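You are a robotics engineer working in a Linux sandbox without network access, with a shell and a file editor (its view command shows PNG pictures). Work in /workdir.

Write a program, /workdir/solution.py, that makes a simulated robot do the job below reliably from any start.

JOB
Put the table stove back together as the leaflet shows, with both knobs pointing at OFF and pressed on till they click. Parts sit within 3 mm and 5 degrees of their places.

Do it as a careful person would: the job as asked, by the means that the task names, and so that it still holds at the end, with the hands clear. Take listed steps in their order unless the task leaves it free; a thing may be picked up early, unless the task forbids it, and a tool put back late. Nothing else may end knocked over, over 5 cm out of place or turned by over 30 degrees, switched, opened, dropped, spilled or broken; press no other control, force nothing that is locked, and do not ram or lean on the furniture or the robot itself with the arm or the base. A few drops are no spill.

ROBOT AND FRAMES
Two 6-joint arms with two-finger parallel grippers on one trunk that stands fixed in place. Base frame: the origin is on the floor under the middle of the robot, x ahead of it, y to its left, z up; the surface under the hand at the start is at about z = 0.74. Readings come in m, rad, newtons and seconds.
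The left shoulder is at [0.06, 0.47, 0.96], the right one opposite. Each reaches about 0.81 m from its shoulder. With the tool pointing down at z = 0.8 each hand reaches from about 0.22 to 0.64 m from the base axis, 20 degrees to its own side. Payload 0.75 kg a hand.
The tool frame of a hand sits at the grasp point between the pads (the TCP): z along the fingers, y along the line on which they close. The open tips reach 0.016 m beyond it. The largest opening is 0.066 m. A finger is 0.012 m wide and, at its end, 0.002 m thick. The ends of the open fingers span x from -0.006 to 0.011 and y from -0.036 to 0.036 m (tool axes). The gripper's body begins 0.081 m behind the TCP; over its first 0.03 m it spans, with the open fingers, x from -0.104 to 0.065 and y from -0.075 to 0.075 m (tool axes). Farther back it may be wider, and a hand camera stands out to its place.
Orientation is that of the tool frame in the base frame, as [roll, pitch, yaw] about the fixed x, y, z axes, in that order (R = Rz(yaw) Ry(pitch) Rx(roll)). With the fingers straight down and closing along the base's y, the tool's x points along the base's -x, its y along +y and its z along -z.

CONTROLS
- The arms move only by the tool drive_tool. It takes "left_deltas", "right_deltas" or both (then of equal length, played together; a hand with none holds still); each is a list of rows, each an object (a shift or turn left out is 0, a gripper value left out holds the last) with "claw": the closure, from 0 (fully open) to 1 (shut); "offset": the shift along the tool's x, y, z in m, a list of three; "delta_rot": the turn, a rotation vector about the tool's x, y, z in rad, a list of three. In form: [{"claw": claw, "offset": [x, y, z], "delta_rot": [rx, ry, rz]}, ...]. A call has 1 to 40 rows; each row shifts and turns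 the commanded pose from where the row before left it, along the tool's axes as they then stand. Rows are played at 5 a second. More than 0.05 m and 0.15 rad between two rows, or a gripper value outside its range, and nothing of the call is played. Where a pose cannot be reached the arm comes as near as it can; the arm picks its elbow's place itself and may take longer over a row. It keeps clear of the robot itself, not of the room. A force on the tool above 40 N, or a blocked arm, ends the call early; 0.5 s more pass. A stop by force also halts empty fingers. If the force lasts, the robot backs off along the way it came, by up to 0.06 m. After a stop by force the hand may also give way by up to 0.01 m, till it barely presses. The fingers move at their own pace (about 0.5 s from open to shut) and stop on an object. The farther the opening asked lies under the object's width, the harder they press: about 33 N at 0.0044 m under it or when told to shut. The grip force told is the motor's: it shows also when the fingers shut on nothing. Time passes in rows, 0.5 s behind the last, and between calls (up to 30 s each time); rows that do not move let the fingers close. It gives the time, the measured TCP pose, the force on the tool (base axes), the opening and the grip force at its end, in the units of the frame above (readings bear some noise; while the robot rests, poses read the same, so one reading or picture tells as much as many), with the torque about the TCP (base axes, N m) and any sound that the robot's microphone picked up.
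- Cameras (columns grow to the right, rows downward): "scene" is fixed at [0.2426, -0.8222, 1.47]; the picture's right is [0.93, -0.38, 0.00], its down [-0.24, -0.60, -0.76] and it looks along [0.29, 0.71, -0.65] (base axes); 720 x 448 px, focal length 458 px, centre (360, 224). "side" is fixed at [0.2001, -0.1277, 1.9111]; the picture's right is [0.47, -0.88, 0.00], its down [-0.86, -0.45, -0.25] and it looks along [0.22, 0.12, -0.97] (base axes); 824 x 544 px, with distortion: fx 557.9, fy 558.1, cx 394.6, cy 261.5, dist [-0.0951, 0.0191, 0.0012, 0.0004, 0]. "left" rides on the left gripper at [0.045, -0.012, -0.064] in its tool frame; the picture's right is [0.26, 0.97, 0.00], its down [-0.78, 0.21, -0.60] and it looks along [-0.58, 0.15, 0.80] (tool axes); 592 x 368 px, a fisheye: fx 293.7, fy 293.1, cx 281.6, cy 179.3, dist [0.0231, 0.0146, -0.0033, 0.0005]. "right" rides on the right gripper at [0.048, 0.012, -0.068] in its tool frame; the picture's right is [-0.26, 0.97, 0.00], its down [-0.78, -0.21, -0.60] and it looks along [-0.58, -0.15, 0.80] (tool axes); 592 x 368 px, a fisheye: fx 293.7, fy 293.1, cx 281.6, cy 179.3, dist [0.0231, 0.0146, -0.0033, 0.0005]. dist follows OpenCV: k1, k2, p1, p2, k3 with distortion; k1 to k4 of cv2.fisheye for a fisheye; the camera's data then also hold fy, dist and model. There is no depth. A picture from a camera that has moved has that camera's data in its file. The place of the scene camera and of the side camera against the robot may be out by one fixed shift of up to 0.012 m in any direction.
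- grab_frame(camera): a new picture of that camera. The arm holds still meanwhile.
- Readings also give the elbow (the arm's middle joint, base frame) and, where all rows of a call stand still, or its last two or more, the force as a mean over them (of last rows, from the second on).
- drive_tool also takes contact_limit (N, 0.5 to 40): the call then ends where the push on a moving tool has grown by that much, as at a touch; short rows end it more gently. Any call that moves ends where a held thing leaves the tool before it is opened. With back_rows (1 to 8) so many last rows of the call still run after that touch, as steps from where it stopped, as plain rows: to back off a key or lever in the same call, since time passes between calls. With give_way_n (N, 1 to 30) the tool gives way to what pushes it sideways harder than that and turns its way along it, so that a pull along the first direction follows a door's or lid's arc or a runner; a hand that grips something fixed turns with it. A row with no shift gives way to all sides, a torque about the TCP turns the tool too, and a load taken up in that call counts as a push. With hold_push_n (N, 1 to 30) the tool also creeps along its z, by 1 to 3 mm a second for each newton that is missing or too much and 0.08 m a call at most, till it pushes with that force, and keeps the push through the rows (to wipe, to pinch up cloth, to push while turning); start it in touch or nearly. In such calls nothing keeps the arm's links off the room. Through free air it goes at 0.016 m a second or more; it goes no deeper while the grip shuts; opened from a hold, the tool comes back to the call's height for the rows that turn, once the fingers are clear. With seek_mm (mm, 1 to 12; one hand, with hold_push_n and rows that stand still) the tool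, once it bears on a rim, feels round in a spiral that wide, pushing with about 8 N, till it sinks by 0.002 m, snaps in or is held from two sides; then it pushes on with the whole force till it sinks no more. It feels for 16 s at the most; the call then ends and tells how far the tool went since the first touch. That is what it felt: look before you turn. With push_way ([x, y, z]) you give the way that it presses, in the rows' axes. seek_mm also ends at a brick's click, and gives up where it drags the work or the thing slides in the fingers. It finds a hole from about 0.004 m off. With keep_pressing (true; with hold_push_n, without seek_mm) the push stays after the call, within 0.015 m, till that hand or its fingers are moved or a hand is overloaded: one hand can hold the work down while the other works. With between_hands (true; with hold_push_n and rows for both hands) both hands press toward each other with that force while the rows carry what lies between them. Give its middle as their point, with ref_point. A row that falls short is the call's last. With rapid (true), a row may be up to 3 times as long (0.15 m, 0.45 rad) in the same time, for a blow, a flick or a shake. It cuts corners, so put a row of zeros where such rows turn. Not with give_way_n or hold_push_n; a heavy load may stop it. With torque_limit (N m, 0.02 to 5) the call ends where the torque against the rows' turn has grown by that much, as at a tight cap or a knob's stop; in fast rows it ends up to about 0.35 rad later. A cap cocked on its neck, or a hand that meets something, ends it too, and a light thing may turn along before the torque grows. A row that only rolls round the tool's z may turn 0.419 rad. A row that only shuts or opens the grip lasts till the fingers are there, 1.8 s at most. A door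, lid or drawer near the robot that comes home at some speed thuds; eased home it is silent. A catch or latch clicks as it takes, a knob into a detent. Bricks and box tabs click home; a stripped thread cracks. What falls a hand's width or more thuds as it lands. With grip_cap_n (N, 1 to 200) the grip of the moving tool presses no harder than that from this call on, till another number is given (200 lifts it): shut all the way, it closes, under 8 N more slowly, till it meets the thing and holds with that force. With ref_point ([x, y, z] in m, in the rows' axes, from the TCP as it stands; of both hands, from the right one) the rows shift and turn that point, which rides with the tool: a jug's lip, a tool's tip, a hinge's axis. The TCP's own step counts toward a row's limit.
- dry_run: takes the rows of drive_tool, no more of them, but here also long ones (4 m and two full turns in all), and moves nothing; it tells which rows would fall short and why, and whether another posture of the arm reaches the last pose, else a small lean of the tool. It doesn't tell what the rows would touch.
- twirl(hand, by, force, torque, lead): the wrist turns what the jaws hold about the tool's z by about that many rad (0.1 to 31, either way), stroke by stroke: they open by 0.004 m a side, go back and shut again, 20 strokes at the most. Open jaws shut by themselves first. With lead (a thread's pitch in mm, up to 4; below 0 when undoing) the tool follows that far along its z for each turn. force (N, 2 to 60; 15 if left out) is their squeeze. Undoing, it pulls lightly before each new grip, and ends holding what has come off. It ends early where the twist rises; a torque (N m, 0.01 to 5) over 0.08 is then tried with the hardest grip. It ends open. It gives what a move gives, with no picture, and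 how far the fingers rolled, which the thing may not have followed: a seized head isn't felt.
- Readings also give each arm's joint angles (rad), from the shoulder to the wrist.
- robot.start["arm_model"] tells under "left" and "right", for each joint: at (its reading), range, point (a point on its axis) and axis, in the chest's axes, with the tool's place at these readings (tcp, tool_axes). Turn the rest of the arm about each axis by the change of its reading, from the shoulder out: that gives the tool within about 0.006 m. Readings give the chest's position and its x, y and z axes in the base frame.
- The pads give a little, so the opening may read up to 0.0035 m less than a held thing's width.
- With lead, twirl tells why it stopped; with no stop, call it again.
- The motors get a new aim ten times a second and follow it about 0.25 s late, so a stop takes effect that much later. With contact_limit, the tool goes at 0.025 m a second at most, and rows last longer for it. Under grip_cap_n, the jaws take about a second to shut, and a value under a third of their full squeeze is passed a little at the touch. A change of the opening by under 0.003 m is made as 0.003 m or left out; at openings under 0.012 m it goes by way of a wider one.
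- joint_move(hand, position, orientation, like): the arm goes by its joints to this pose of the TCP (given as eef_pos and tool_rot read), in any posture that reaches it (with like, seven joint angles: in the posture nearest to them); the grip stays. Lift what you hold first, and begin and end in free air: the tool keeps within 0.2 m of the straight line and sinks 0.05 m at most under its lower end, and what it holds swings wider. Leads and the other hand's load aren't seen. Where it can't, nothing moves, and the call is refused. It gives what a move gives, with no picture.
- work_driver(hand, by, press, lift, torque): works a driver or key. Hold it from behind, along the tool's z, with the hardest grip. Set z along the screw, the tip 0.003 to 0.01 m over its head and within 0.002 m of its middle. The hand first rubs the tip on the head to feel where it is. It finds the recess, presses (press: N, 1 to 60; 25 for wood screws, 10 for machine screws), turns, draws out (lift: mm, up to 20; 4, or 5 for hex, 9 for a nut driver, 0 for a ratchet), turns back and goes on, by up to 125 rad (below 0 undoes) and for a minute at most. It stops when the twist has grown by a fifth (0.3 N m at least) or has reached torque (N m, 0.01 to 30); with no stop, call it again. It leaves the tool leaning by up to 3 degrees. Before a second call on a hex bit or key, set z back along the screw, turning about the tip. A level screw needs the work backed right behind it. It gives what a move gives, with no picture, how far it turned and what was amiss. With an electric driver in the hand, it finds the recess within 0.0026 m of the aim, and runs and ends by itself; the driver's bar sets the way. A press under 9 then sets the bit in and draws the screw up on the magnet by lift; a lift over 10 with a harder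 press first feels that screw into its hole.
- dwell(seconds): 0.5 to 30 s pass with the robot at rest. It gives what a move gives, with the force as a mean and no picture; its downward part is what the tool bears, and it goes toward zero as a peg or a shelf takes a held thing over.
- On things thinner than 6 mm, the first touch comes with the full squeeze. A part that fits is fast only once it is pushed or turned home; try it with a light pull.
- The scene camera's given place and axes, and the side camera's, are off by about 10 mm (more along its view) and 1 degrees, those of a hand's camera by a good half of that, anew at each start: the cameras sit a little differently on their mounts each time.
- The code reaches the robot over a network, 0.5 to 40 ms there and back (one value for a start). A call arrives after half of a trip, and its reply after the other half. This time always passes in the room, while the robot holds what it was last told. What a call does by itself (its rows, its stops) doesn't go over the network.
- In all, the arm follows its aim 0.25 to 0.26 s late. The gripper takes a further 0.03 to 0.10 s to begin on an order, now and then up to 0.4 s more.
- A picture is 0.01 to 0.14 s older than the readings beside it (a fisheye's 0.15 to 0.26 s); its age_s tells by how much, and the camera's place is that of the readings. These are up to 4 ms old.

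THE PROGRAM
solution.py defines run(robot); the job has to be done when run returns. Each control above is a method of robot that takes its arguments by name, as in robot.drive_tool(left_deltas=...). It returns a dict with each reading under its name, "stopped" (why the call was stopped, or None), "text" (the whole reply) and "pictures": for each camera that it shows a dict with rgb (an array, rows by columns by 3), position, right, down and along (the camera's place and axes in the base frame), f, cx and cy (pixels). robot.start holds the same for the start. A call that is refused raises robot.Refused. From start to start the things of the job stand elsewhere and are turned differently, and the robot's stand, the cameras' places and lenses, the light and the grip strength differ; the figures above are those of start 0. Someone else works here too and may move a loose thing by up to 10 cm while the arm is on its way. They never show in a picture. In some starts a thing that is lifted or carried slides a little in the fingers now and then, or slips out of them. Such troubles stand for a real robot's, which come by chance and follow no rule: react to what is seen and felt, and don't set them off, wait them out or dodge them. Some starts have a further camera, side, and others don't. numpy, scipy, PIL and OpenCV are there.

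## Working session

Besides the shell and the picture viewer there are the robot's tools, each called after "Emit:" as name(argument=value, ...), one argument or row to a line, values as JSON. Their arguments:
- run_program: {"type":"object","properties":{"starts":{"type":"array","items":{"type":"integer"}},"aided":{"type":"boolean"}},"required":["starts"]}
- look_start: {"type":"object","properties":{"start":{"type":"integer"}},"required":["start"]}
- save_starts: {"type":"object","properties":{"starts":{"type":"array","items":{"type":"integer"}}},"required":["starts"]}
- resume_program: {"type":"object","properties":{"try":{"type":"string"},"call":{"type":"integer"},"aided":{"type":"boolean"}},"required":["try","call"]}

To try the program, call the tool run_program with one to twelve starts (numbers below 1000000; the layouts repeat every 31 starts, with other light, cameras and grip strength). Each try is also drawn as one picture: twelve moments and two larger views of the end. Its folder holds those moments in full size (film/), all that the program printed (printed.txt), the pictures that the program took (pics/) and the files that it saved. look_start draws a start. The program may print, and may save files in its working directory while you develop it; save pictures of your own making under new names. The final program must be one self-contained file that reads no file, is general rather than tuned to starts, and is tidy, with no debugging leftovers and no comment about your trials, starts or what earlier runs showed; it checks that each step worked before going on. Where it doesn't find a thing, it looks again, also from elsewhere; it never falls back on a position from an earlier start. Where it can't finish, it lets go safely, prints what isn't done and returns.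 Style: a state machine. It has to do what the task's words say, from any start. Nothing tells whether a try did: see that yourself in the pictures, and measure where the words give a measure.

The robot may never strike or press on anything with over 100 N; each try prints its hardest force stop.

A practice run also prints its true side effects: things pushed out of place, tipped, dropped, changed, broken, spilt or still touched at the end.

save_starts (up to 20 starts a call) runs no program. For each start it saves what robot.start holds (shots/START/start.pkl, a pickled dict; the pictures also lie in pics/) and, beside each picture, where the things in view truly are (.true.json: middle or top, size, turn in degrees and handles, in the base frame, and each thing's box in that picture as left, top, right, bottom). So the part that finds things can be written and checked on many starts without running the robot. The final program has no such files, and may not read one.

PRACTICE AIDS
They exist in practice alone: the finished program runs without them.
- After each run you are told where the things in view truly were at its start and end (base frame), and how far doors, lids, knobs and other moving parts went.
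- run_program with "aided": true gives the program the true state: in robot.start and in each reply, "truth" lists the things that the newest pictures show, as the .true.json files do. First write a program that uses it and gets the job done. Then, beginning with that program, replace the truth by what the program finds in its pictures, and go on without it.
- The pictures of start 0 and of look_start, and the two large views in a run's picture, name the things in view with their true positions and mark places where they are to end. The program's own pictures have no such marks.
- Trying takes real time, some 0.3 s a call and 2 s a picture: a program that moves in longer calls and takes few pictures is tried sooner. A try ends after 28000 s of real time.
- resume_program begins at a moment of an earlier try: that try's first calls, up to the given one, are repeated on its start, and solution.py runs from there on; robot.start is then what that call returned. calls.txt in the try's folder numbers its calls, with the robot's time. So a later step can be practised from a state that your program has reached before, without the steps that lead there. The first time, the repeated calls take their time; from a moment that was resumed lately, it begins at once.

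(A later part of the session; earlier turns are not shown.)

```bash
cd /workdir/dev; cat p1_geom.py p2_shape.py p3_view.py
```

```text
import itertools
import math

import cv2
import numpy as np
from scipy.spatial.transform import Rotation

# ---------------------------------------------------------------------------
# Poses: 4 x 4 matrices, lengths in metres, angles in radians
# ---------------------------------------------------------------------------

UP = np.array([0.0, 0.0, 1.0])
DEG = math.pi / 180
MM = 0.001


def rot(vector):
    return cv2.Rodrigues(np.asarray(vector, float))[0]


def rotvec(matrix):
    return Rotation.from_matrix(matrix).as_rotvec()


def rot_x(angle):
    c, s = math.cos(angle), math.sin(angle)
    return np.array([[1.0, 0, 0], [0, c, -s], [0, s, c]])


def rot_y(angle):
    c, s = math.cos(angle), math.sin(angle)
    return np.array([[c, 0, s], [0, 1.0, 0], [-s, 0, c]])


def rot_z(angle):
    c, s = math.cos(angle), math.sin(angle)
    return np.array([[c, -s, 0], [s, c, 0], [0, 0, 1.0]])


def pose(position=(0, 0, 0), axes=None):
    result = np.eye(4)
    result[:3, 3] = position
    if axes is not None:
        result[:3, :3] = axes
    return result


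def inverse(frame):
    return pose(-frame[:3, :3].T @ frame[:3, 3], frame[:3, :3].T)


def apply(frame, points):
    return np.asarray(points, float) @ frame[:3, :3].T + frame[:3, 3]


def nudged(frame, step):
    """The frame shifted by step[:3] and turned by step[3:], both in its own axes."""
    return frame @ pose(step[:3], rot(step[3:]))


def difference(frame, other):
    """The step that nudges the frame onto the other."""
    between = inverse(frame) @ other
    return np.concatenate([between[:3, 3], rotvec(between[:3, :3])])


def shifted(frame, shift):
    return pose(frame[:3, 3] + shift, frame[:3, :3])


def blend(start, end, share):
    turn = rotvec(start[:3, :3].T @ end[:3, :3])
    return pose(start[:3, 3] + share * (end[:3, 3] - start[:3, 3]), start[:3, :3] @ rot(share * turn))


def norm(vector):
    return float(np.linalg.norm(vector))


def unit(vector):
    return vector / (np.linalg.norm(vector, axis=-1, keepdims=True) + 1e-12)


def wrap(angle, period=2 * math.pi):
    return (angle + period / 2) % period - period / 2


def tilt_of(frame):
    return math.acos(max(-1.0, min(1.0, frame[2, 2])))


def swing(start, end):
    """The shortest turn that takes one direction to another."""
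    axis = np.cross(start, end)
    if norm(axis) < 1e-9 and start @ end < 0:
        return rot(unit(np.cross(start, [0.6, 0.7, 0.3])) * math.pi)
    return rot(unit(axis) * math.atan2(norm(axis), start @ end))


def levelled(frame):
    return pose(frame[:3, 3], swing(frame[:3, 2], UP) @ frame[:3, :3])


def yaw_of(frame):
    axes = levelled(frame)
    return math.atan2(axes[1, 0], axes[0, 0])


# ---------------------------------------------------------------------------
# Shapes: the edges by which each thing is known in a picture (sizes in mm)
# ---------------------------------------------------------------------------

NONE, ANY, DARK, LIGHT, GOLD, RED = range(-1, 5)
CONTRAST = np.array([[0, 0, 0], [0.33, 0.34, 0.33], [-0.33, -0.34, -0.33], [-0.6, -0.4, 1.0], [-1.0, 0.6, 0.4]],
                    np.float32)


class Shape:
    """Points on edges, each with the normals of its two faces and the contrast that it shows."""

    def __init__(self):
        self.table = np.zeros((0, 18))
        self.cylinders = []

    def add(self, points, tangents, face_a, face_b, outward, fillet, rim, crease):
        """rim is the contrast where one face is in view, crease where both are."""
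        rows = np.zeros((len(points), 18))
        for k, value in enumerate((points * MM, tangents, face_a, face_b, outward)):
            rows[:, 3 * k:3 * k + 3] = value
        rows[:, 15:] = fillet * MM, rim, crease
        self.table = np.vstack([self.table, rows])

    def circle(self, radius, z, count, facing, rim, crease=NONE, wall=1, fillet=0.0, centre=(0, 0)):
        """The edge between a level face (facing up or down) and a wall that faces out (1) or in (-1)."""
        angle = (np.arange(count) + 0.5) * 2 * math.pi / count
        radial = np.stack([np.cos(angle), np.sin(angle), 0 * angle], 1)
        points = np.array([*centre, z - facing * fillet]) + (radius - wall * fillet) * radial
        self.add(points, np.cross(UP, radial), facing * UP, wall * radial, wall * radial + facing * UP,
                 fillet, rim, crease)

    def cylinder(self, radius, low, high, count, rim, crease=NONE, fillet=0.0, centre=(0, 0), ends=(1, -1)):
        for facing in ends:
            self.circle(radius, high if facing > 0 else low, count, facing, rim, crease, 1, fillet, centre)
        self.cylinders.append((np.array(centre) * MM, radius * MM, low * MM, high * MM, rim))

    def line(self, start, end, count, face_a, face_b, rim, crease=NONE, fillet=0.0, outward=None):
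        start, end, face_a, face_b = (np.array(v, float) for v in (start, end, face_a, face_b))
        share = (np.arange(count)[:, None] + 0.5) / count
        points = start + share * (end - start) - fillet * (face_a + face_b)
        self.add(points, unit(end - start), face_a, face_b, face_a + face_b if outward is None else outward,
                 fillet, rim, crease)

    def mark(self, corners, z, counts, contrast):
        """A flat mark on a level face; its corners run anticlockwise."""
        for k, count in enumerate(counts):
            start, end = np.array([*corners[k], z]), np.array([*corners[(k + 1) % len(corners)], z])
            self.line(start, end, count, UP, UP, NONE, contrast, outward=np.cross(end - start, UP))

    def plate(self, corners, counts, thickness, heading, contrast, fillet=0.0):
        """An upright plate; its corners (along the heading, up) run anticlockwise."""
        along, across = rot_z(heading)[:, 0], rot_z(heading)[:, 1]
        for k, count in enumerate(counts):
            start, end = (c[0] * along + c[1] * UP for c in (corners[k], corners[(k + 1) % len(corners)]))
            for side in (across, -across):
                half = side * thickness / 2
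                self.line(start + half, end + half, count, side, unit(np.cross(across, end - start)), contrast,
                          fillet=fillet)

    def outline(self, view, place):
        """Points, tangents and contrasts of the edges that face the camera; the inside is on the left."""
        table, eye = self.table, apply(inverse(place), view.camera[:3, 3])
        sight = unit(table[:, :3] - eye)
        shown = ((sight * table[:, 6:9]).sum(1) < 0).astype(int) + ((sight * table[:, 9:12]).sum(1) < 0)
        kinds = np.choose(shown, [NONE, table[:, 16], table[:, 17]]).astype(int)
        normal = unit(np.cross(sight, table[:, 3:6]))
        outward = np.where((shown == 2)[:, None] & (table[:, 15:16] == 0), table[:, 12:15] - table[:, 6:9] * (
            table[:, 12:15] * table[:, 6:9]).sum(1, keepdims=True), table[:, 12:15])
        sign = np.sign((normal * outward).sum(1, keepdims=True))
        bulge = np.where((shown == 1)[:, None], normal * sign, unit(table[:, 12:15]))
        points, tangents, kinds = [table[:, :3] + bulge * table[:, 15:16]], [table[:, 3:6] * sign], [kinds]
        for centre, radius, low, high, rim in self.cylinders:
            toward = eye[:2] - centre
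            if norm(toward) > 1.3 * radius and high - low > 5 * MM:
                heights = np.linspace(low + 2 * MM, high - 2 * MM, max(2, round((high - low) / (3 * MM))))
                for side in (1, -1):
                    angle = math.atan2(toward[1], toward[0]) + side * math.acos(radius / norm(toward))
                    points.append(np.array([*centre, 0]) + radius * rot_z(angle)[:, 0] + heights[:, None] * UP)
                    tangents.append(np.tile(side * UP, (len(heights), 1)))
                    kinds.append(np.full(len(heights), rim))
        points, tangents, kinds = np.concatenate(points), np.concatenate(tangents), np.concatenate(kinds)
        keep = (kinds != NONE) & ~self.hides(points, eye)
        return points[keep], tangents[keep], kinds[keep]

    def hides(self, points, eye, margin=-0.8 * MM):
        """Which points lie behind the shape's cylinders."""
        ray = eye - points
        rise = np.where(abs(ray[:, 2]) < 1e-9, 1e-9, ray[:, 2])
        hidden = np.zeros(len(points), bool)
        for centre, radius, low, high, _ in self.cylinders:
            enter, leave = np.sort([(low - margin - points[:, 2]) / rise, (high + margin - points[:, 2]) / rise], 0)
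            enter, leave = np.maximum(enter, 0), np.minimum(leave, 1)
            offset, flat = points[:, :2] - centre, ray[:, :2]
            nearest = np.clip(-(offset * flat).sum(1) / ((flat * flat).sum(1) + 1e-12), enter, leave)
            hidden |= (enter < leave) & (np.linalg.norm(offset + nearest[:, None] * flat, axis=1) < radius + margin)
        return hidden


# ---------------------------------------------------------------------------
# Pictures of the hand cameras, and the fitting of shapes to them
# ---------------------------------------------------------------------------

FINGER_SECTIONS = np.array([  # z, then the spans in x and, from the tip's inner face, in y
    (16, -0.3, 9.5, 0, 2.1), (-18, -12.7, 16.3, 3.4, 16.8), (-22, -14, 24, 3.8, 22), (-30, -17, 29, 4.6, 28),
    (-44, -22, 30, 6, 34), (-66, -30, 20, 8, 50)]) * MM


def finger_corners(opening, side, depths):
    """The four corners of a finger's section at each of the depths, in the tool frame."""
    spans = [np.interp(-depths, -FINGER_SECTIONS[:, 0], FINGER_SECTIONS[:, k]) for k in range(5)]
    return np.stack([np.stack([spans[x], side * (opening / 2 + spans[y]), spans[0]], 1)
                     for x in (1, 2) for y in (3, 4)], 1)


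class Fingers:
    """The outline of the fingers, by which a camera's place on its hand is found."""

    @staticmethod
    def outline(view, _):
        points, tangents = [], []
        for side in (1, -1):
            near, far = (np.array([x, side * view.opening / 2, 0.016]) for x in (0.0095, -0.0003))
            outer = near + [0, side * 0.0021, 0]
            back, inner = np.array([0.2, side * 0.432, -1]), np.array([-0.363, side * 0.1, -1])
            for start, end, count in ((outer + 0.024 * back, outer + 0.001 * back, 14),
                                      (0.88 * near + 0.12 * far, 0.12 * near + 0.88 * far, 6),
                                      (far + 0.002 * inner, far + 0.05 * inner, 16)):
                points.append(np.linspace(start, end, count))
                tangents.append(np.tile(side * unit(end - start), (count, 1)))
        points = np.concatenate(points)
        return points, np.concatenate(tangents), np.full(len(points), DARK)


class View:
    """One fisheye picture. camera is its pose in the room; clear marks the pixels that may be trusted."""

    def __init__(self, picture, opening):
        self.opening = opening
        self.image = cv2.GaussianBlur(picture['rgb'].astype(np.float32), (0, 0), 0.7)
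        self.focal = np.array([picture['f'], picture['fy']])
        self.centre = np.array([picture['cx'], picture['cy']])
        self.lens = np.array(picture['dist'])
        left, _, right = np.linalg.svd(np.array([picture['right'], picture['down'], picture['along']]).T)
        self.camera = pose(picture['position'], left @ right)
        rows, columns = np.mgrid[:self.image.shape[0], :self.image.shape[1]]
        self.field = np.hypot(columns - self.centre[0], rows - self.centre[1]) < 1.1 * self.focal[0]
        self.field[:3] = self.field[-30:] = self.field[:, :3] = self.field[:, -3:] = False
        self.clear = self.field
        self.covers = []
        self.slopes = {}

    def pixels(self, points):
        """Where points in the camera's frame show."""
        radius = np.hypot(points[..., 0], points[..., 1]) + 1e-12
        angle = np.arctan2(radius, points[..., 2])
        square, k = angle * angle, self.lens
        scale = angle * (1 + square * (k[0] + square * (k[1] + square * (k[2] + square * k[3])))) / radius
        return points[..., :2] * scale[..., None] * self.focal + self.centre

    def project(self, points):
        return self.pixels(apply(inverse(self.camera), points))

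    def cells(self, pixels):
        rows, columns = self.clear.shape
        return (np.clip(np.rint(pixels[..., 1]), 0, rows - 1).astype(int),
                np.clip(np.rint(pixels[..., 0]), 0, columns - 1).astype(int))

    def sees(self, pixels):
        return self.clear[self.cells(pixels)]

    def mask_fingers(self, mount):
        mask = np.zeros(self.clear.shape, np.uint8)
        for side in (1, -1):
            corners = finger_corners(self.opening, side, np.arange(0.016, -0.0661, -0.002))
            corners = np.rint(self.pixels(apply(inverse(mount), corners))).astype(np.int32)
            for k in range(len(corners) - 1):
                cv2.fillConvexPoly(mask, cv2.convexHull(corners[k:k + 2].reshape(-1, 2)), 1)
        self.clear = self.field & (cv2.dilate(mask, np.ones((7, 7), np.uint8)) == 0)

    def covered(self, points):
        """Which points of the room lie behind one of the covers, the other things that are in view."""
        hidden = np.zeros(len(points), bool)
        for shape, place in self.covers:
            back = inverse(place)
            hidden |= shape.hides(apply(back, points), apply(back, self.camera[:3, 3]), 1.5 * MM)
        return hidden

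    def pixels_and_normals(self, points, tangents):
        pixels = self.pixels(points)
        along = unit(self.pixels(points + 1e-4 * tangents) - pixels)
        return pixels, np.stack([-along[..., 1], along[..., 0]], -1)

    def edges(self, pixels, normals, kinds, reach):
        """Offsets and strengths of the three best edges of the wanted contrast along each normal."""
        steps = np.arange(-reach - 1.5, reach + 1.6, 0.5)
        lines = pixels[:, None] + steps[None, :, None] * normals[:, None]
        along = np.stack([normals[:, 1], -normals[:, 0]], -1)[:, None]
        profile = sum(cv2.remap(self.image, (lines + aside * along).astype(np.float32), None, cv2.INTER_LINEAR,
                                borderMode=cv2.BORDER_REPLICATE) for aside in (-1.2, 0, 1.2)) / 3
        slope = (profile[:, 4:] - profile[:, :-4]) / 2
        response = np.where((kinds == ANY)[:, None], np.sqrt((slope * slope).mean(-1)),
                            np.einsum('nkc,nc->nk', slope, CONTRAST[kinds]))
        before, here, after = response[:, :-2], response[:, 1:-1], response[:, 2:]
        peak = (here > before) & (here >= after) & (here > 1.2) & self.sees(lines[:, 3:-3])
        offsets = steps[3:-3] + 0.25 * (before - after) / np.minimum(before - 2 * here + after, -1e-6)
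        strengths = np.where(peak, here, 0)
        best = np.argsort(-strengths, 1)[:, :3]
        return np.take_along_axis(np.where(peak, offsets, 0), best, 1), np.take_along_axis(strengths, best, 1)

    def scan(self, outline, places, blur):
        """A quick score of an outline at each of many places in the room."""
        if blur not in self.slopes:
            soft = cv2.GaussianBlur(np.log(self.image + 25), (0, 0), blur) * (blur * 0.3)
            self.slopes[blur] = cv2.Sobel(soft, -1, 1, 0), cv2.Sobel(soft, -1, 0, 1)
        across, down = self.slopes[blur]
        points, tangents, kinds = outline
        scores = []
        for first in range(0, len(places), 1000):
            seen = inverse(self.camera) @ places[first:first + 1000]
            axes = seen[:, :3, :3].transpose(0, 2, 1)
            pixels, normals = self.pixels_and_normals(points @ axes + seen[:, None, :3, 3], tangents @ axes)
            cells = self.cells(pixels)
            slope = across[cells] * normals[..., :1] + down[cells] * normals[..., 1:]
            response = np.where(kinds == ANY, np.sqrt((slope * slope).mean(-1)), (slope * CONTRAST[kinds]).sum(-1))
            scores.append((response / (abs(response) + 0.2) * self.clear[cells]).mean(1))
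        return np.concatenate(scores)


class Fit:
    """A fitted place, the information behind it, and how many of the edges in view were met."""

    def __init__(self, place, information=None, met=0, shown=0, total=1):
        self.place, self.information, self.met = place, information, met
        self.quality, self.shown = met / max(shown, 1), shown / max(total, 1)


def nearest_edges(offsets, strengths, shifts, scale):
    misses = offsets - shifts[:, None]
    weights = strengths / (strengths + 4) * np.sqrt(strengths / (strengths.max(1, keepdims=True) + 1e-6))
    weights = weights / (1 + (misses / scale) ** 2) ** 2
    best = np.arange(len(shifts)), weights.argmax(1)
    return misses[best], weights[best]


def fit(views, shape, place, shift, turn, reaches=(8, 5, 3, 2), prior=None):
    """Moves a place until the shape's outline lies on edges in the views.

    shift and turn tell how far the truth may be from the prior, along and about the room's axes."""
    prior = place if prior is None else prior
    to_room = np.kron(np.eye(2), prior[:3, :3])
    stiffness = to_room.T @ np.diag(1 / np.concatenate([np.ones(3) * shift, np.ones(3) * turn]) ** 2) @ to_room
    for reach in reaches:
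        found, total = [], 0
        for view in views:
            seen = inverse(view.camera) @ place
            points, tangents, kinds = shape.outline(view, place)
            pixels, normals = view.pixels_and_normals(apply(seen, points), tangents @ seen[:3, :3].T)
            use = view.sees(pixels) & ~view.covered(apply(place, points))
            total += len(use)
            if use.sum() >= 4:
                points, pixels, normals = points[use], pixels[use], normals[use]
                moved = view.pixels(apply(seen, points + 1e-5 * np.eye(3)[:, None]))
                gain = ((moved - pixels) * normals).sum(-1).T / 1e-5
                found.append((np.hstack([gain, np.cross(points, gain)]), *view.edges(pixels, normals, kinds[use], reach)))
        if not found:
            return Fit(place)
        gains, offsets, strengths = (np.concatenate(column) for column in zip(*found))
        step, strain = np.zeros(6), difference(prior, place)
        for scale in (1, 0.7, 0.5, 0.4):
            misses, weights = nearest_edges(offsets, strengths, gains @ step, scale * reach)
            information = (gains.T * weights) @ gains
            step += np.linalg.solve(information + stiffness, (gains.T * weights) @ misses - stiffness @ (strain + step))
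        place = nudged(place, step)
    return Fit(place, information, int(((abs(misses) < 1) & (weights > 0.1)).sum()), len(misses), total)



def grid(frame, xs, ys, zs=(0,), yaws=(0,)):
    """The frame, shifted along the room's axes and turned about the vertical in all of these ways."""
    shifts = np.stack(np.meshgrid(xs, ys, zs), -1).reshape(-1, 3)
    places = np.repeat([pose(frame[:3, 3], rot_z(yaw) @ frame[:3, :3]) for yaw in yaws], len(shifts), 0)
    places[:, :3, 3] += np.tile(shifts, (len(yaws), 1))
    return places


def span(reach, step):
    count = round(reach / step)
    return np.arange(-count, count + 1) * step


def peaks(places, scores, count, apart):
    """The best places that lie apart from one another."""
    found, scores = [], scores.copy()
    while len(found) < count and scores.max() > 0:
        found.append(places[scores.argmax()])
        scores[np.linalg.norm(places[:, :3, 3] - found[-1][:3, 3], axis=1) < apart] = 0
    return found
```

```bash
cd /workdir/dev; cat p4_things.py p5_arm.py p6_room.py
```

```text
# ---------------------------------------------------------------------------
# The stove and its parts. The stove's frame lies in the middle of its top,
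# x pointing to OFF; a part's frame lies in the middle of its foot.
# ---------------------------------------------------------------------------

TABLE_Z, BOARD_Z, STOVE_Z = 0.740, 0.748, 0.808
WELLS = {'left': (25.2, 122.4), 'right': (25.2, -122.4)}
SPINDLES = {'left': (-96.8, 33.1), 'right': (-96.8, -33.1)}
JET_RADII = {'left': 7.3, 'right': 9.4}


def stove_shape(filled=()):
    """filled names the sides whose well has got its bowl."""
    shape = Shape()
    shape.mark([(-130, -235), (130, -235), (130, 235), (-130, 235)], 0, (14, 24, 14, 24), ANY)
    for side, (x, y) in SPINDLES.items():
        shape.mark([(-78, y - 1.2), (-55.4, y - 1.2), (-55.4, y + 1.2), (-78, y + 1.2)], 0, (5, 1, 5, 1), DARK)
        shape.cylinder(2.7, 0, 15.5, 6, GOLD, centre=(x, y), ends=(1,))
        shape.cylinder(JET_RADII[side], -10, 2.4, 10, GOLD, centre=WELLS[side], ends=(1,))
        if side not in filled:
            shape.circle(66.55, -0.45, 48, 1, DARK, DARK, centre=WELLS[side])
    return shape


def bowl_shape():
    shape = Shape()
    shape.circle(75, 18.6, 72, 1, ANY, ANY)
    shape.circle(63.1, 18.6, 56, 1, ANY, ANY, wall=-1)
    shape.circle(21, 2, 24, 1, ANY, ANY, wall=-1)
    return shape


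def burner_shape(radius):
    shape = Shape()
    shape.cylinder(radius, 30, 41, 40, GOLD, fillet=0.2)
    shape.cylinder(17, 0, 30, 24, ANY, ends=(-1,), fillet=1)
    shape.circle(13.45, 41, 20, 1, ANY, wall=-1)
    return shape


def cap_shape(radius):
    shape = Shape()
    shape.cylinder(radius, 6.5, 14, 48, DARK, fillet=2)
    return shape


def support_shape():
    shape = Shape()
    for facing, z in ((1, 7.1), (-1, 0)):
        shape.circle(87, z, 56, facing, DARK)
        shape.circle(82.1, z, 56, facing, DARK, wall=-1)
    corners = [(37.4, 31.8), (80.9, 26), (80.9, 9), (86.8, 9), (86.8, 34), (83, 38), (37.4, 37)]
    for k in range(4):
        shape.plate(corners, (6, 3, 0, 4, 0, 7, 1), 4.7, k * math.pi / 2, DARK)
    return shape


def knob_shape():
    shape = Shape()
    shape.cylinder(17, 0, 18, 36, DARK, fillet=1.5)
    shape.mark([(2.4, -1.5), (14.6, -1.5), (14.6, 1.5), (2.4, 1.5)], 29, (6, 2, 6, 2), LIGHT)
    return shape


# ---------------------------------------------------------------------------
# The arms
# ---------------------------------------------------------------------------

SHOULDERS = {'left': np.array([0.06, 0.47, 0.96]), 'right': np.array([0.06, -0.47, 0.96])}
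UPPER_ARM, FOREARM, HAND = np.array([0.06, 0.0, 0.3]), 0.3, 0.1997
FULL_OPENING = 0.066
JOINT_LOW = np.array([-2.9, -1.7, 0.3, -2.9, 0.12, -2.9])
JOINT_HIGH = np.array([2.9, 1.17, 2.7, 2.9, 2.1, 2.9])
# Friction: the idle way of a joint's command when it reverses, and the least jump that the joint makes.
JOINT_PLAY = np.array([9, 21, 9, 1, 0, 6]) * 0.001
JOINT_JUMP = np.array([2.5, 4, 6, 7, 7, 9]) * 0.001
# Joint zeros, shift and tilt of the arm's foot, shift and turn of the hand: how far each may be out.
ERROR_SIZES = np.array([0.035] * 6 + [0.006] * 3 + [0.007] * 2 + [0.001] * 3 + [0.003] * 3)


def forward(joints):
    """The tool's pose, from the shoulder."""
    upper = rot_z(joints[0]) @ rot_y(joints[1])
    lower = upper @ rot_y(joints[2])
    axes = lower @ rot_z(joints[3]) @ rot_y(joints[4]) @ rot_z(joints[5])
    return pose(upper @ UPPER_ARM + FOREARM * lower[:, 2] + HAND * axes[:, 2], axes)


def backward(frames):
    """The joint angles for tool poses, from the shoulder. Out of reach, the elbow is straight."""
    axes = frames[..., :3, :3]
    x, y, z = np.moveaxis(frames[..., :3, 3] - HAND * axes[..., 2], -1, 0)
    upper, crook = norm(UPPER_ARM), math.atan2(UPPER_ARM[0], UPPER_ARM[2])
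    bend = np.arccos(np.clip((x * x + y * y + z * z - upper ** 2 - FOREARM ** 2) / (2 * upper * FOREARM), -1, 1))
    rise = np.arctan2(np.hypot(x, y), z) - np.arctan2(FOREARM * np.sin(bend), upper + FOREARM * np.cos(bend))
    turn, pitch = np.arctan2(y, x), rise + bend
    along = np.stack([np.cos(turn) * np.sin(pitch), np.sin(turn) * np.sin(pitch), np.cos(pitch)], -1)
    across = np.stack([-np.sin(turn), np.cos(turn), 0 * turn], -1)
    wrist = np.stack([np.cross(across, along), across, along], -2) @ axes
    return np.stack([turn, rise - crook, bend + crook, np.arctan2(wrist[..., 1, 2], wrist[..., 0, 2]),
                     np.arccos(np.clip(wrist[..., 2, 2], -1, 1)), np.arctan2(wrist[..., 2, 1], -wrist[..., 2, 0])], -1)


def tool_axes(heading, lean=0.0, roll=0.0):
    """Fingers down, leaning toward the heading, with the camera under the leaning hand."""
    return rot_z(heading) @ rot_y(-lean) @ rot_x(roll) @ np.diag([-1.0, 1.0, -1.0])


class Arm:
    """One arm. Its readings are corrected by the fitted errors, and its commands lead by the joints' friction."""

    def __init__(self, robot, name):
        self.robot, self.name = robot, name
        self.set_errors(np.zeros(len(ERROR_SIZES)))
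        self.read(robot.start)
        self.command = self.joints.copy()
        self.ways = np.zeros(6)
        camera = View(robot.start['pictures'][name], self.opening).camera
        self.told_mount = self.mount = inverse(forward(self.joints)) @ shifted(camera, -SHOULDERS[name])

    def set_errors(self, errors):
        self.errors = errors
        self.foot = pose(SHOULDERS[self.name] + errors[6:9], rot([*errors[9:11], 0]))
        self.hand = nudged(np.eye(4), errors[11:])

    def tool_at(self, joints):
        return self.foot @ forward(joints + self.errors[:6]) @ self.hand

    def joints_for(self, tools):
        return backward(inverse(self.foot) @ tools @ inverse(self.hand)) - self.errors[:6]

    def freedom(self, tools):
        """How far the joints stay from their limits, from a straight elbow and from a straight wrist."""
        joints = self.joints_for(tools)
        return np.minimum(joints - JOINT_LOW - np.maximum(-self.errors[:6], 0), JOINT_HIGH - joints).min(-1)

    @property
    def tool(self):
        return self.tool_at(self.joints)

    def read(self, reply):
        axes = Rotation.from_euler('xyz', reply[self.name + '_tool_rot']).as_matrix()
        self.joints = backward(pose(np.array(reply[self.name + '_eef_pos']) - SHOULDERS[self.name], axes))
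        self.opening = reply[self.name + '_grip_width']
        self.squeeze = reply[self.name + '_gripper_force']
        self.force = np.array(reply[self.name + '_contact_force'])
        self.reply = reply

    def drive(self, rows, **options):
        self.read(self.robot.drive_tool(**{self.name + '_deltas': rows}, **options))
        if self.reply['stopped']:
            self.command, self.ways = self.joints.copy(), np.zeros(6)
        return not self.reply['stopped']

    def follow(self, path, **options):
        """Passes through the joint angles of the path, one a row. Tells whether the arm went unhindered."""
        expected, rows = self.joints.copy(), []
        for joints in path:
            moves = abs(joints - expected) > 0.6 * JOINT_JUMP
            ways = np.where(moves, np.sign(joints - expected), self.ways)
            command = self.command + moves * (joints - expected) + (ways - self.ways) * JOINT_PLAY / 2
            command = np.clip(command, JOINT_LOW - 0.07, JOINT_HIGH + 0.03)
            step = difference(forward(self.command), forward(command))
            pieces = int(max(norm(step[:3]) / 0.049, norm(step[3:]) / 0.149)) + 1
            rows += [{'offset': (rot(-step[3:] * k / pieces) @ step[:3] / pieces).tolist(),
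                      'delta_rot': (step[3:] / pieces).tolist()} for k in range(pieces)]
            self.command, self.ways, expected = command, ways, np.where(moves, joints, expected)
        rows.append({'offset': [0, 0, 0]})
        return all(self.drive(rows[first:first + 40], **options) for first in range(0, len(rows), 40))

    def sweep(self, joints, **options):
        """Goes to the joint angles by the joints, with a soft start and a soft end."""
        start = self.joints
        tools = [forward(start + share * (joints - start)) for share in np.linspace(0, 1, 9)]
        steps = np.array([difference(a, b) for a, b in zip(tools, tools[1:])])
        count = 2 + int(8 * max(np.linalg.norm(steps[:, :3], axis=1).max() / 0.028,
                                np.linalg.norm(steps[:, 3:], axis=1).max() / 0.09, abs(joints - start).max() / 0.8))
        shares = (1 - np.cos(np.linspace(0, math.pi, count + 1)[1:])) / 2
        return self.follow(start + shares[:, None] * (joints - start), **options)

    def glide(self, target, pace=0.012, **options):
        """Goes to the pose in a straight line."""
        start = self.tool
        step = difference(start, target)
        count = 1 + int(max(norm(step[:3]), norm(step[3:]) * 0.2) / pace)
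        tools = np.array([blend(start, target, (k + 1) / count) for k in range(count)])
        return self.freedom(tools).min() > -0.07 and self.follow(self.joints_for(tools), **options)

    def miss(self, target, point, joints):
        """How far a point of the tool lies from its target, and how far the tool is turned from it."""
        tool = self.tool_at(joints)
        return np.concatenate([apply(target, point) - apply(tool, point), rotvec(target[:3, :3] @ tool[:3, :3].T)])

    def settle(self, target, point, slack, tries=10):
        """Corrects the pose in free air, by the joints whose jumps suit best, till it is within the slack."""
        for _ in range(tries):
            miss = self.miss(target, point, self.joints) / slack
            if norm(miss) < 1:
                return True
            gains = np.stack([miss - self.miss(target, point, self.joints + 1e-4 * e) / slack for e in np.eye(6)], 1) / 1e-4
            scatter = ((gains * JOINT_JUMP * 0.4) ** 2).sum(0)
            best, choice = miss @ miss, None
            for used in np.array(list(itertools.product((0, 1), repeat=6))[1:], bool):
                turns = np.zeros(6)
                turns[used] = np.linalg.solve(gains[:, used].T @ gains[:, used] + 100 * np.eye(used.sum()), gains[:, used].T @ miss)
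                turns = np.sign(turns) * np.clip(abs(turns), JOINT_JUMP, 0.05)
                left = norm(miss - gains @ turns) ** 2 + scatter[used].sum()
                if left < best:
                    best, choice = left, turns
            if choice is None or not self.follow(self.joints + np.array([[0.6], [1]]) * choice):
                break
        return norm(self.miss(target, point, self.joints) / slack) < 2

    def grip(self, opening, **options):
        return self.drive([{'claw': min(max(1 - opening / FULL_OPENING, 0.0), 1.0)}], **options)

    def look(self):
        """A picture of the hand's camera, taken at rest."""
        self.read(self.robot.dwell(seconds=0.5))
        return self.view_of(self.robot.grab_frame(camera=self.name))

    def view_of(self, reply):
        view = View(reply['pictures'][self.name], self.opening)
        view.joints = backward(shifted(view.camera, -SHOULDERS[self.name]) @ inverse(self.told_mount))
        self.place_camera(view)
        return view

    def place_camera(self, view):
        view.camera = self.tool_at(view.joints) @ self.mount
        view.mask_fingers(self.mount)

    def find_mount(self, views):
        """Fits the camera's place on the hand to the fingers in the views."""
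        for view in views:
            view.camera, view.clear = np.eye(4), view.field
        told = inverse(self.told_mount)
        places = grid(told, span(0.012, 0.0015), span(0.012, 0.0015), span(0.02, 0.002))
        scores = sum(view.scan(Fingers.outline(view, told), places, 2) for view in views[:3])
        fits = [fit(views, Fingers, place, 0.006, 0.007, (6, 4, 3, 2, 2), told) for place in peaks(places, scores, 4, 0.003)]
        best = max(fits, key=lambda found: found.met, default=Fit(told))
        self.mount = inverse(best.place)
        for view in views:
            self.place_camera(view)
        return best.quality > 0.6


# ---------------------------------------------------------------------------
# Keeping the hands clear of things
# ---------------------------------------------------------------------------

BODY_POINTS = np.array([(x, y, z) for z in (-81, -111) for x in np.linspace(-104, 65, 8) for y in np.linspace(-75, 75, 7)
                        if z == -81 or abs(y) == 75 or x in (-104, 65)]
                       + [(x, y, -62) for x in (35, 62) for y in (-25, 0, 25)]
                       + [(60 * math.cos(k), 60 * math.sin(k), z) for z in (-155, -200) for k in range(6)]) * MM
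GAZE_START, GAZE = np.array([0.0475, 0, -0.0675]), unit(np.array([-0.42, 0, 0.9]))


def finger_points(opening):
    depths = np.array([16, 10, 3, -5, -14, -24, -36, -50, -64]) * MM
    return np.concatenate([finger_corners(opening, side, depths).reshape(-1, 3) for side in (1, -1)])


def carried(tools, points):
    """The points as each of the tool poses carries them."""
    return points @ tools[..., :3, :3].swapaxes(-1, -2) + tools[..., None, :3, 3]


def distance_to(frame, points, low, high, radius=None):
    """How far the points are from a box, or from a cylinder between two heights; below 0 inside it."""
    local = apply(inverse(frame), points)
    if radius is None:
        beyond = np.maximum(np.array(low) - local, local - np.array(high))
    else:
        beyond = np.stack([np.hypot(local[..., 0], local[..., 1]) - radius,
                           np.maximum(low - local[..., 2], local[..., 2] - high)], -1)
    return np.linalg.norm(np.maximum(beyond, 0), axis=-1) + np.minimum(beyond.max(-1), 0)


def stove_distance(stove, points):
    """How far the points are from the stove and from the leaflet that stands behind it."""
    return np.minimum(distance_to(stove, points, (-0.132, -0.237, -0.1), (0.132, 0.237, 0)),
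                      distance_to(stove, points, (0.165, -0.22, -0.1), (0.4, 0.22, 0.2)))


# ---------------------------------------------------------------------------
# Finding the stove, and the arms' errors from pictures of it
# ---------------------------------------------------------------------------

def search_stove(view, shape, guess, reach, turn):
    """The best fit of the stove within that reach and turn of a guess."""
    step = max(0.005, reach / 30)
    places = grid(guess, span(reach, step), span(reach, step), yaws=span(turn, 2.5 * DEG))
    outline = [column[::2] for column in shape.outline(view, guess)]
    starts = peaks(places, view.scan(outline, places, 4), 5, 0.012)
    fits = [fit([view], shape, place, 0.03, 0.07, (16, 12, 9, 7, 5, 3, 2, 2)) for place in starts]
    return max(fits, key=lambda found: found.met, default=Fit(guess))


def calibrate(arms, sightings, stove):
    """Sets the arms' errors so that all sightings (arm, joints, stove from the camera, its information)
    agree on one level stove. Gives that stove and the worst disagreement, in standard deviations."""
    size = len(ERROR_SIZES)
    state = np.concatenate([arm.errors for arm in arms] + [stove[:2, 3], [yaw_of(stove)]])
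    stiffness = np.concatenate([1 / ERROR_SIZES ** 2 for _ in arms] + [np.zeros(3)])

    def adopt(values):
        for k, arm in enumerate(arms):
            arm.set_errors(values[k * size:(k + 1) * size])
        place = pose([*values[-3:-1], STOVE_Z], rot_z(values[-1]))
        return place, np.array([difference(place, arm.tool_at(joints) @ arm.mount @ seen)
                                for arm, joints, seen, _ in sightings])

    floor = np.diag([0.0004 ** 2] * 3 + [0.001 ** 2] * 3)
    weights = np.array([np.linalg.inv(0.5 * np.linalg.inv(sighting[3] + np.eye(6)) + floor) for sighting in sightings])
    trust = np.ones(len(sightings))
    for _ in range(5):
        misses = adopt(state)[1]
        gains = np.stack([adopt(state + 1e-6 * e)[1] - misses for e in np.eye(len(state))], -1) / 1e-6
        weighted = gains.swapaxes(1, 2) @ weights * trust[:, None, None]
        state = state - np.linalg.solve((weighted @ gains).sum(0) + np.diag(stiffness + 1e-6),
                                        (weighted @ misses[..., None]).sum(0)[:, 0] + stiffness * state)
        stove, misses = adopt(state)
        squares = np.einsum('ni,nij,nj->n', misses, weights, misses)
        trust = 1 / (1 + squares / 40)
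    return stove, np.sqrt(squares / 6)
```

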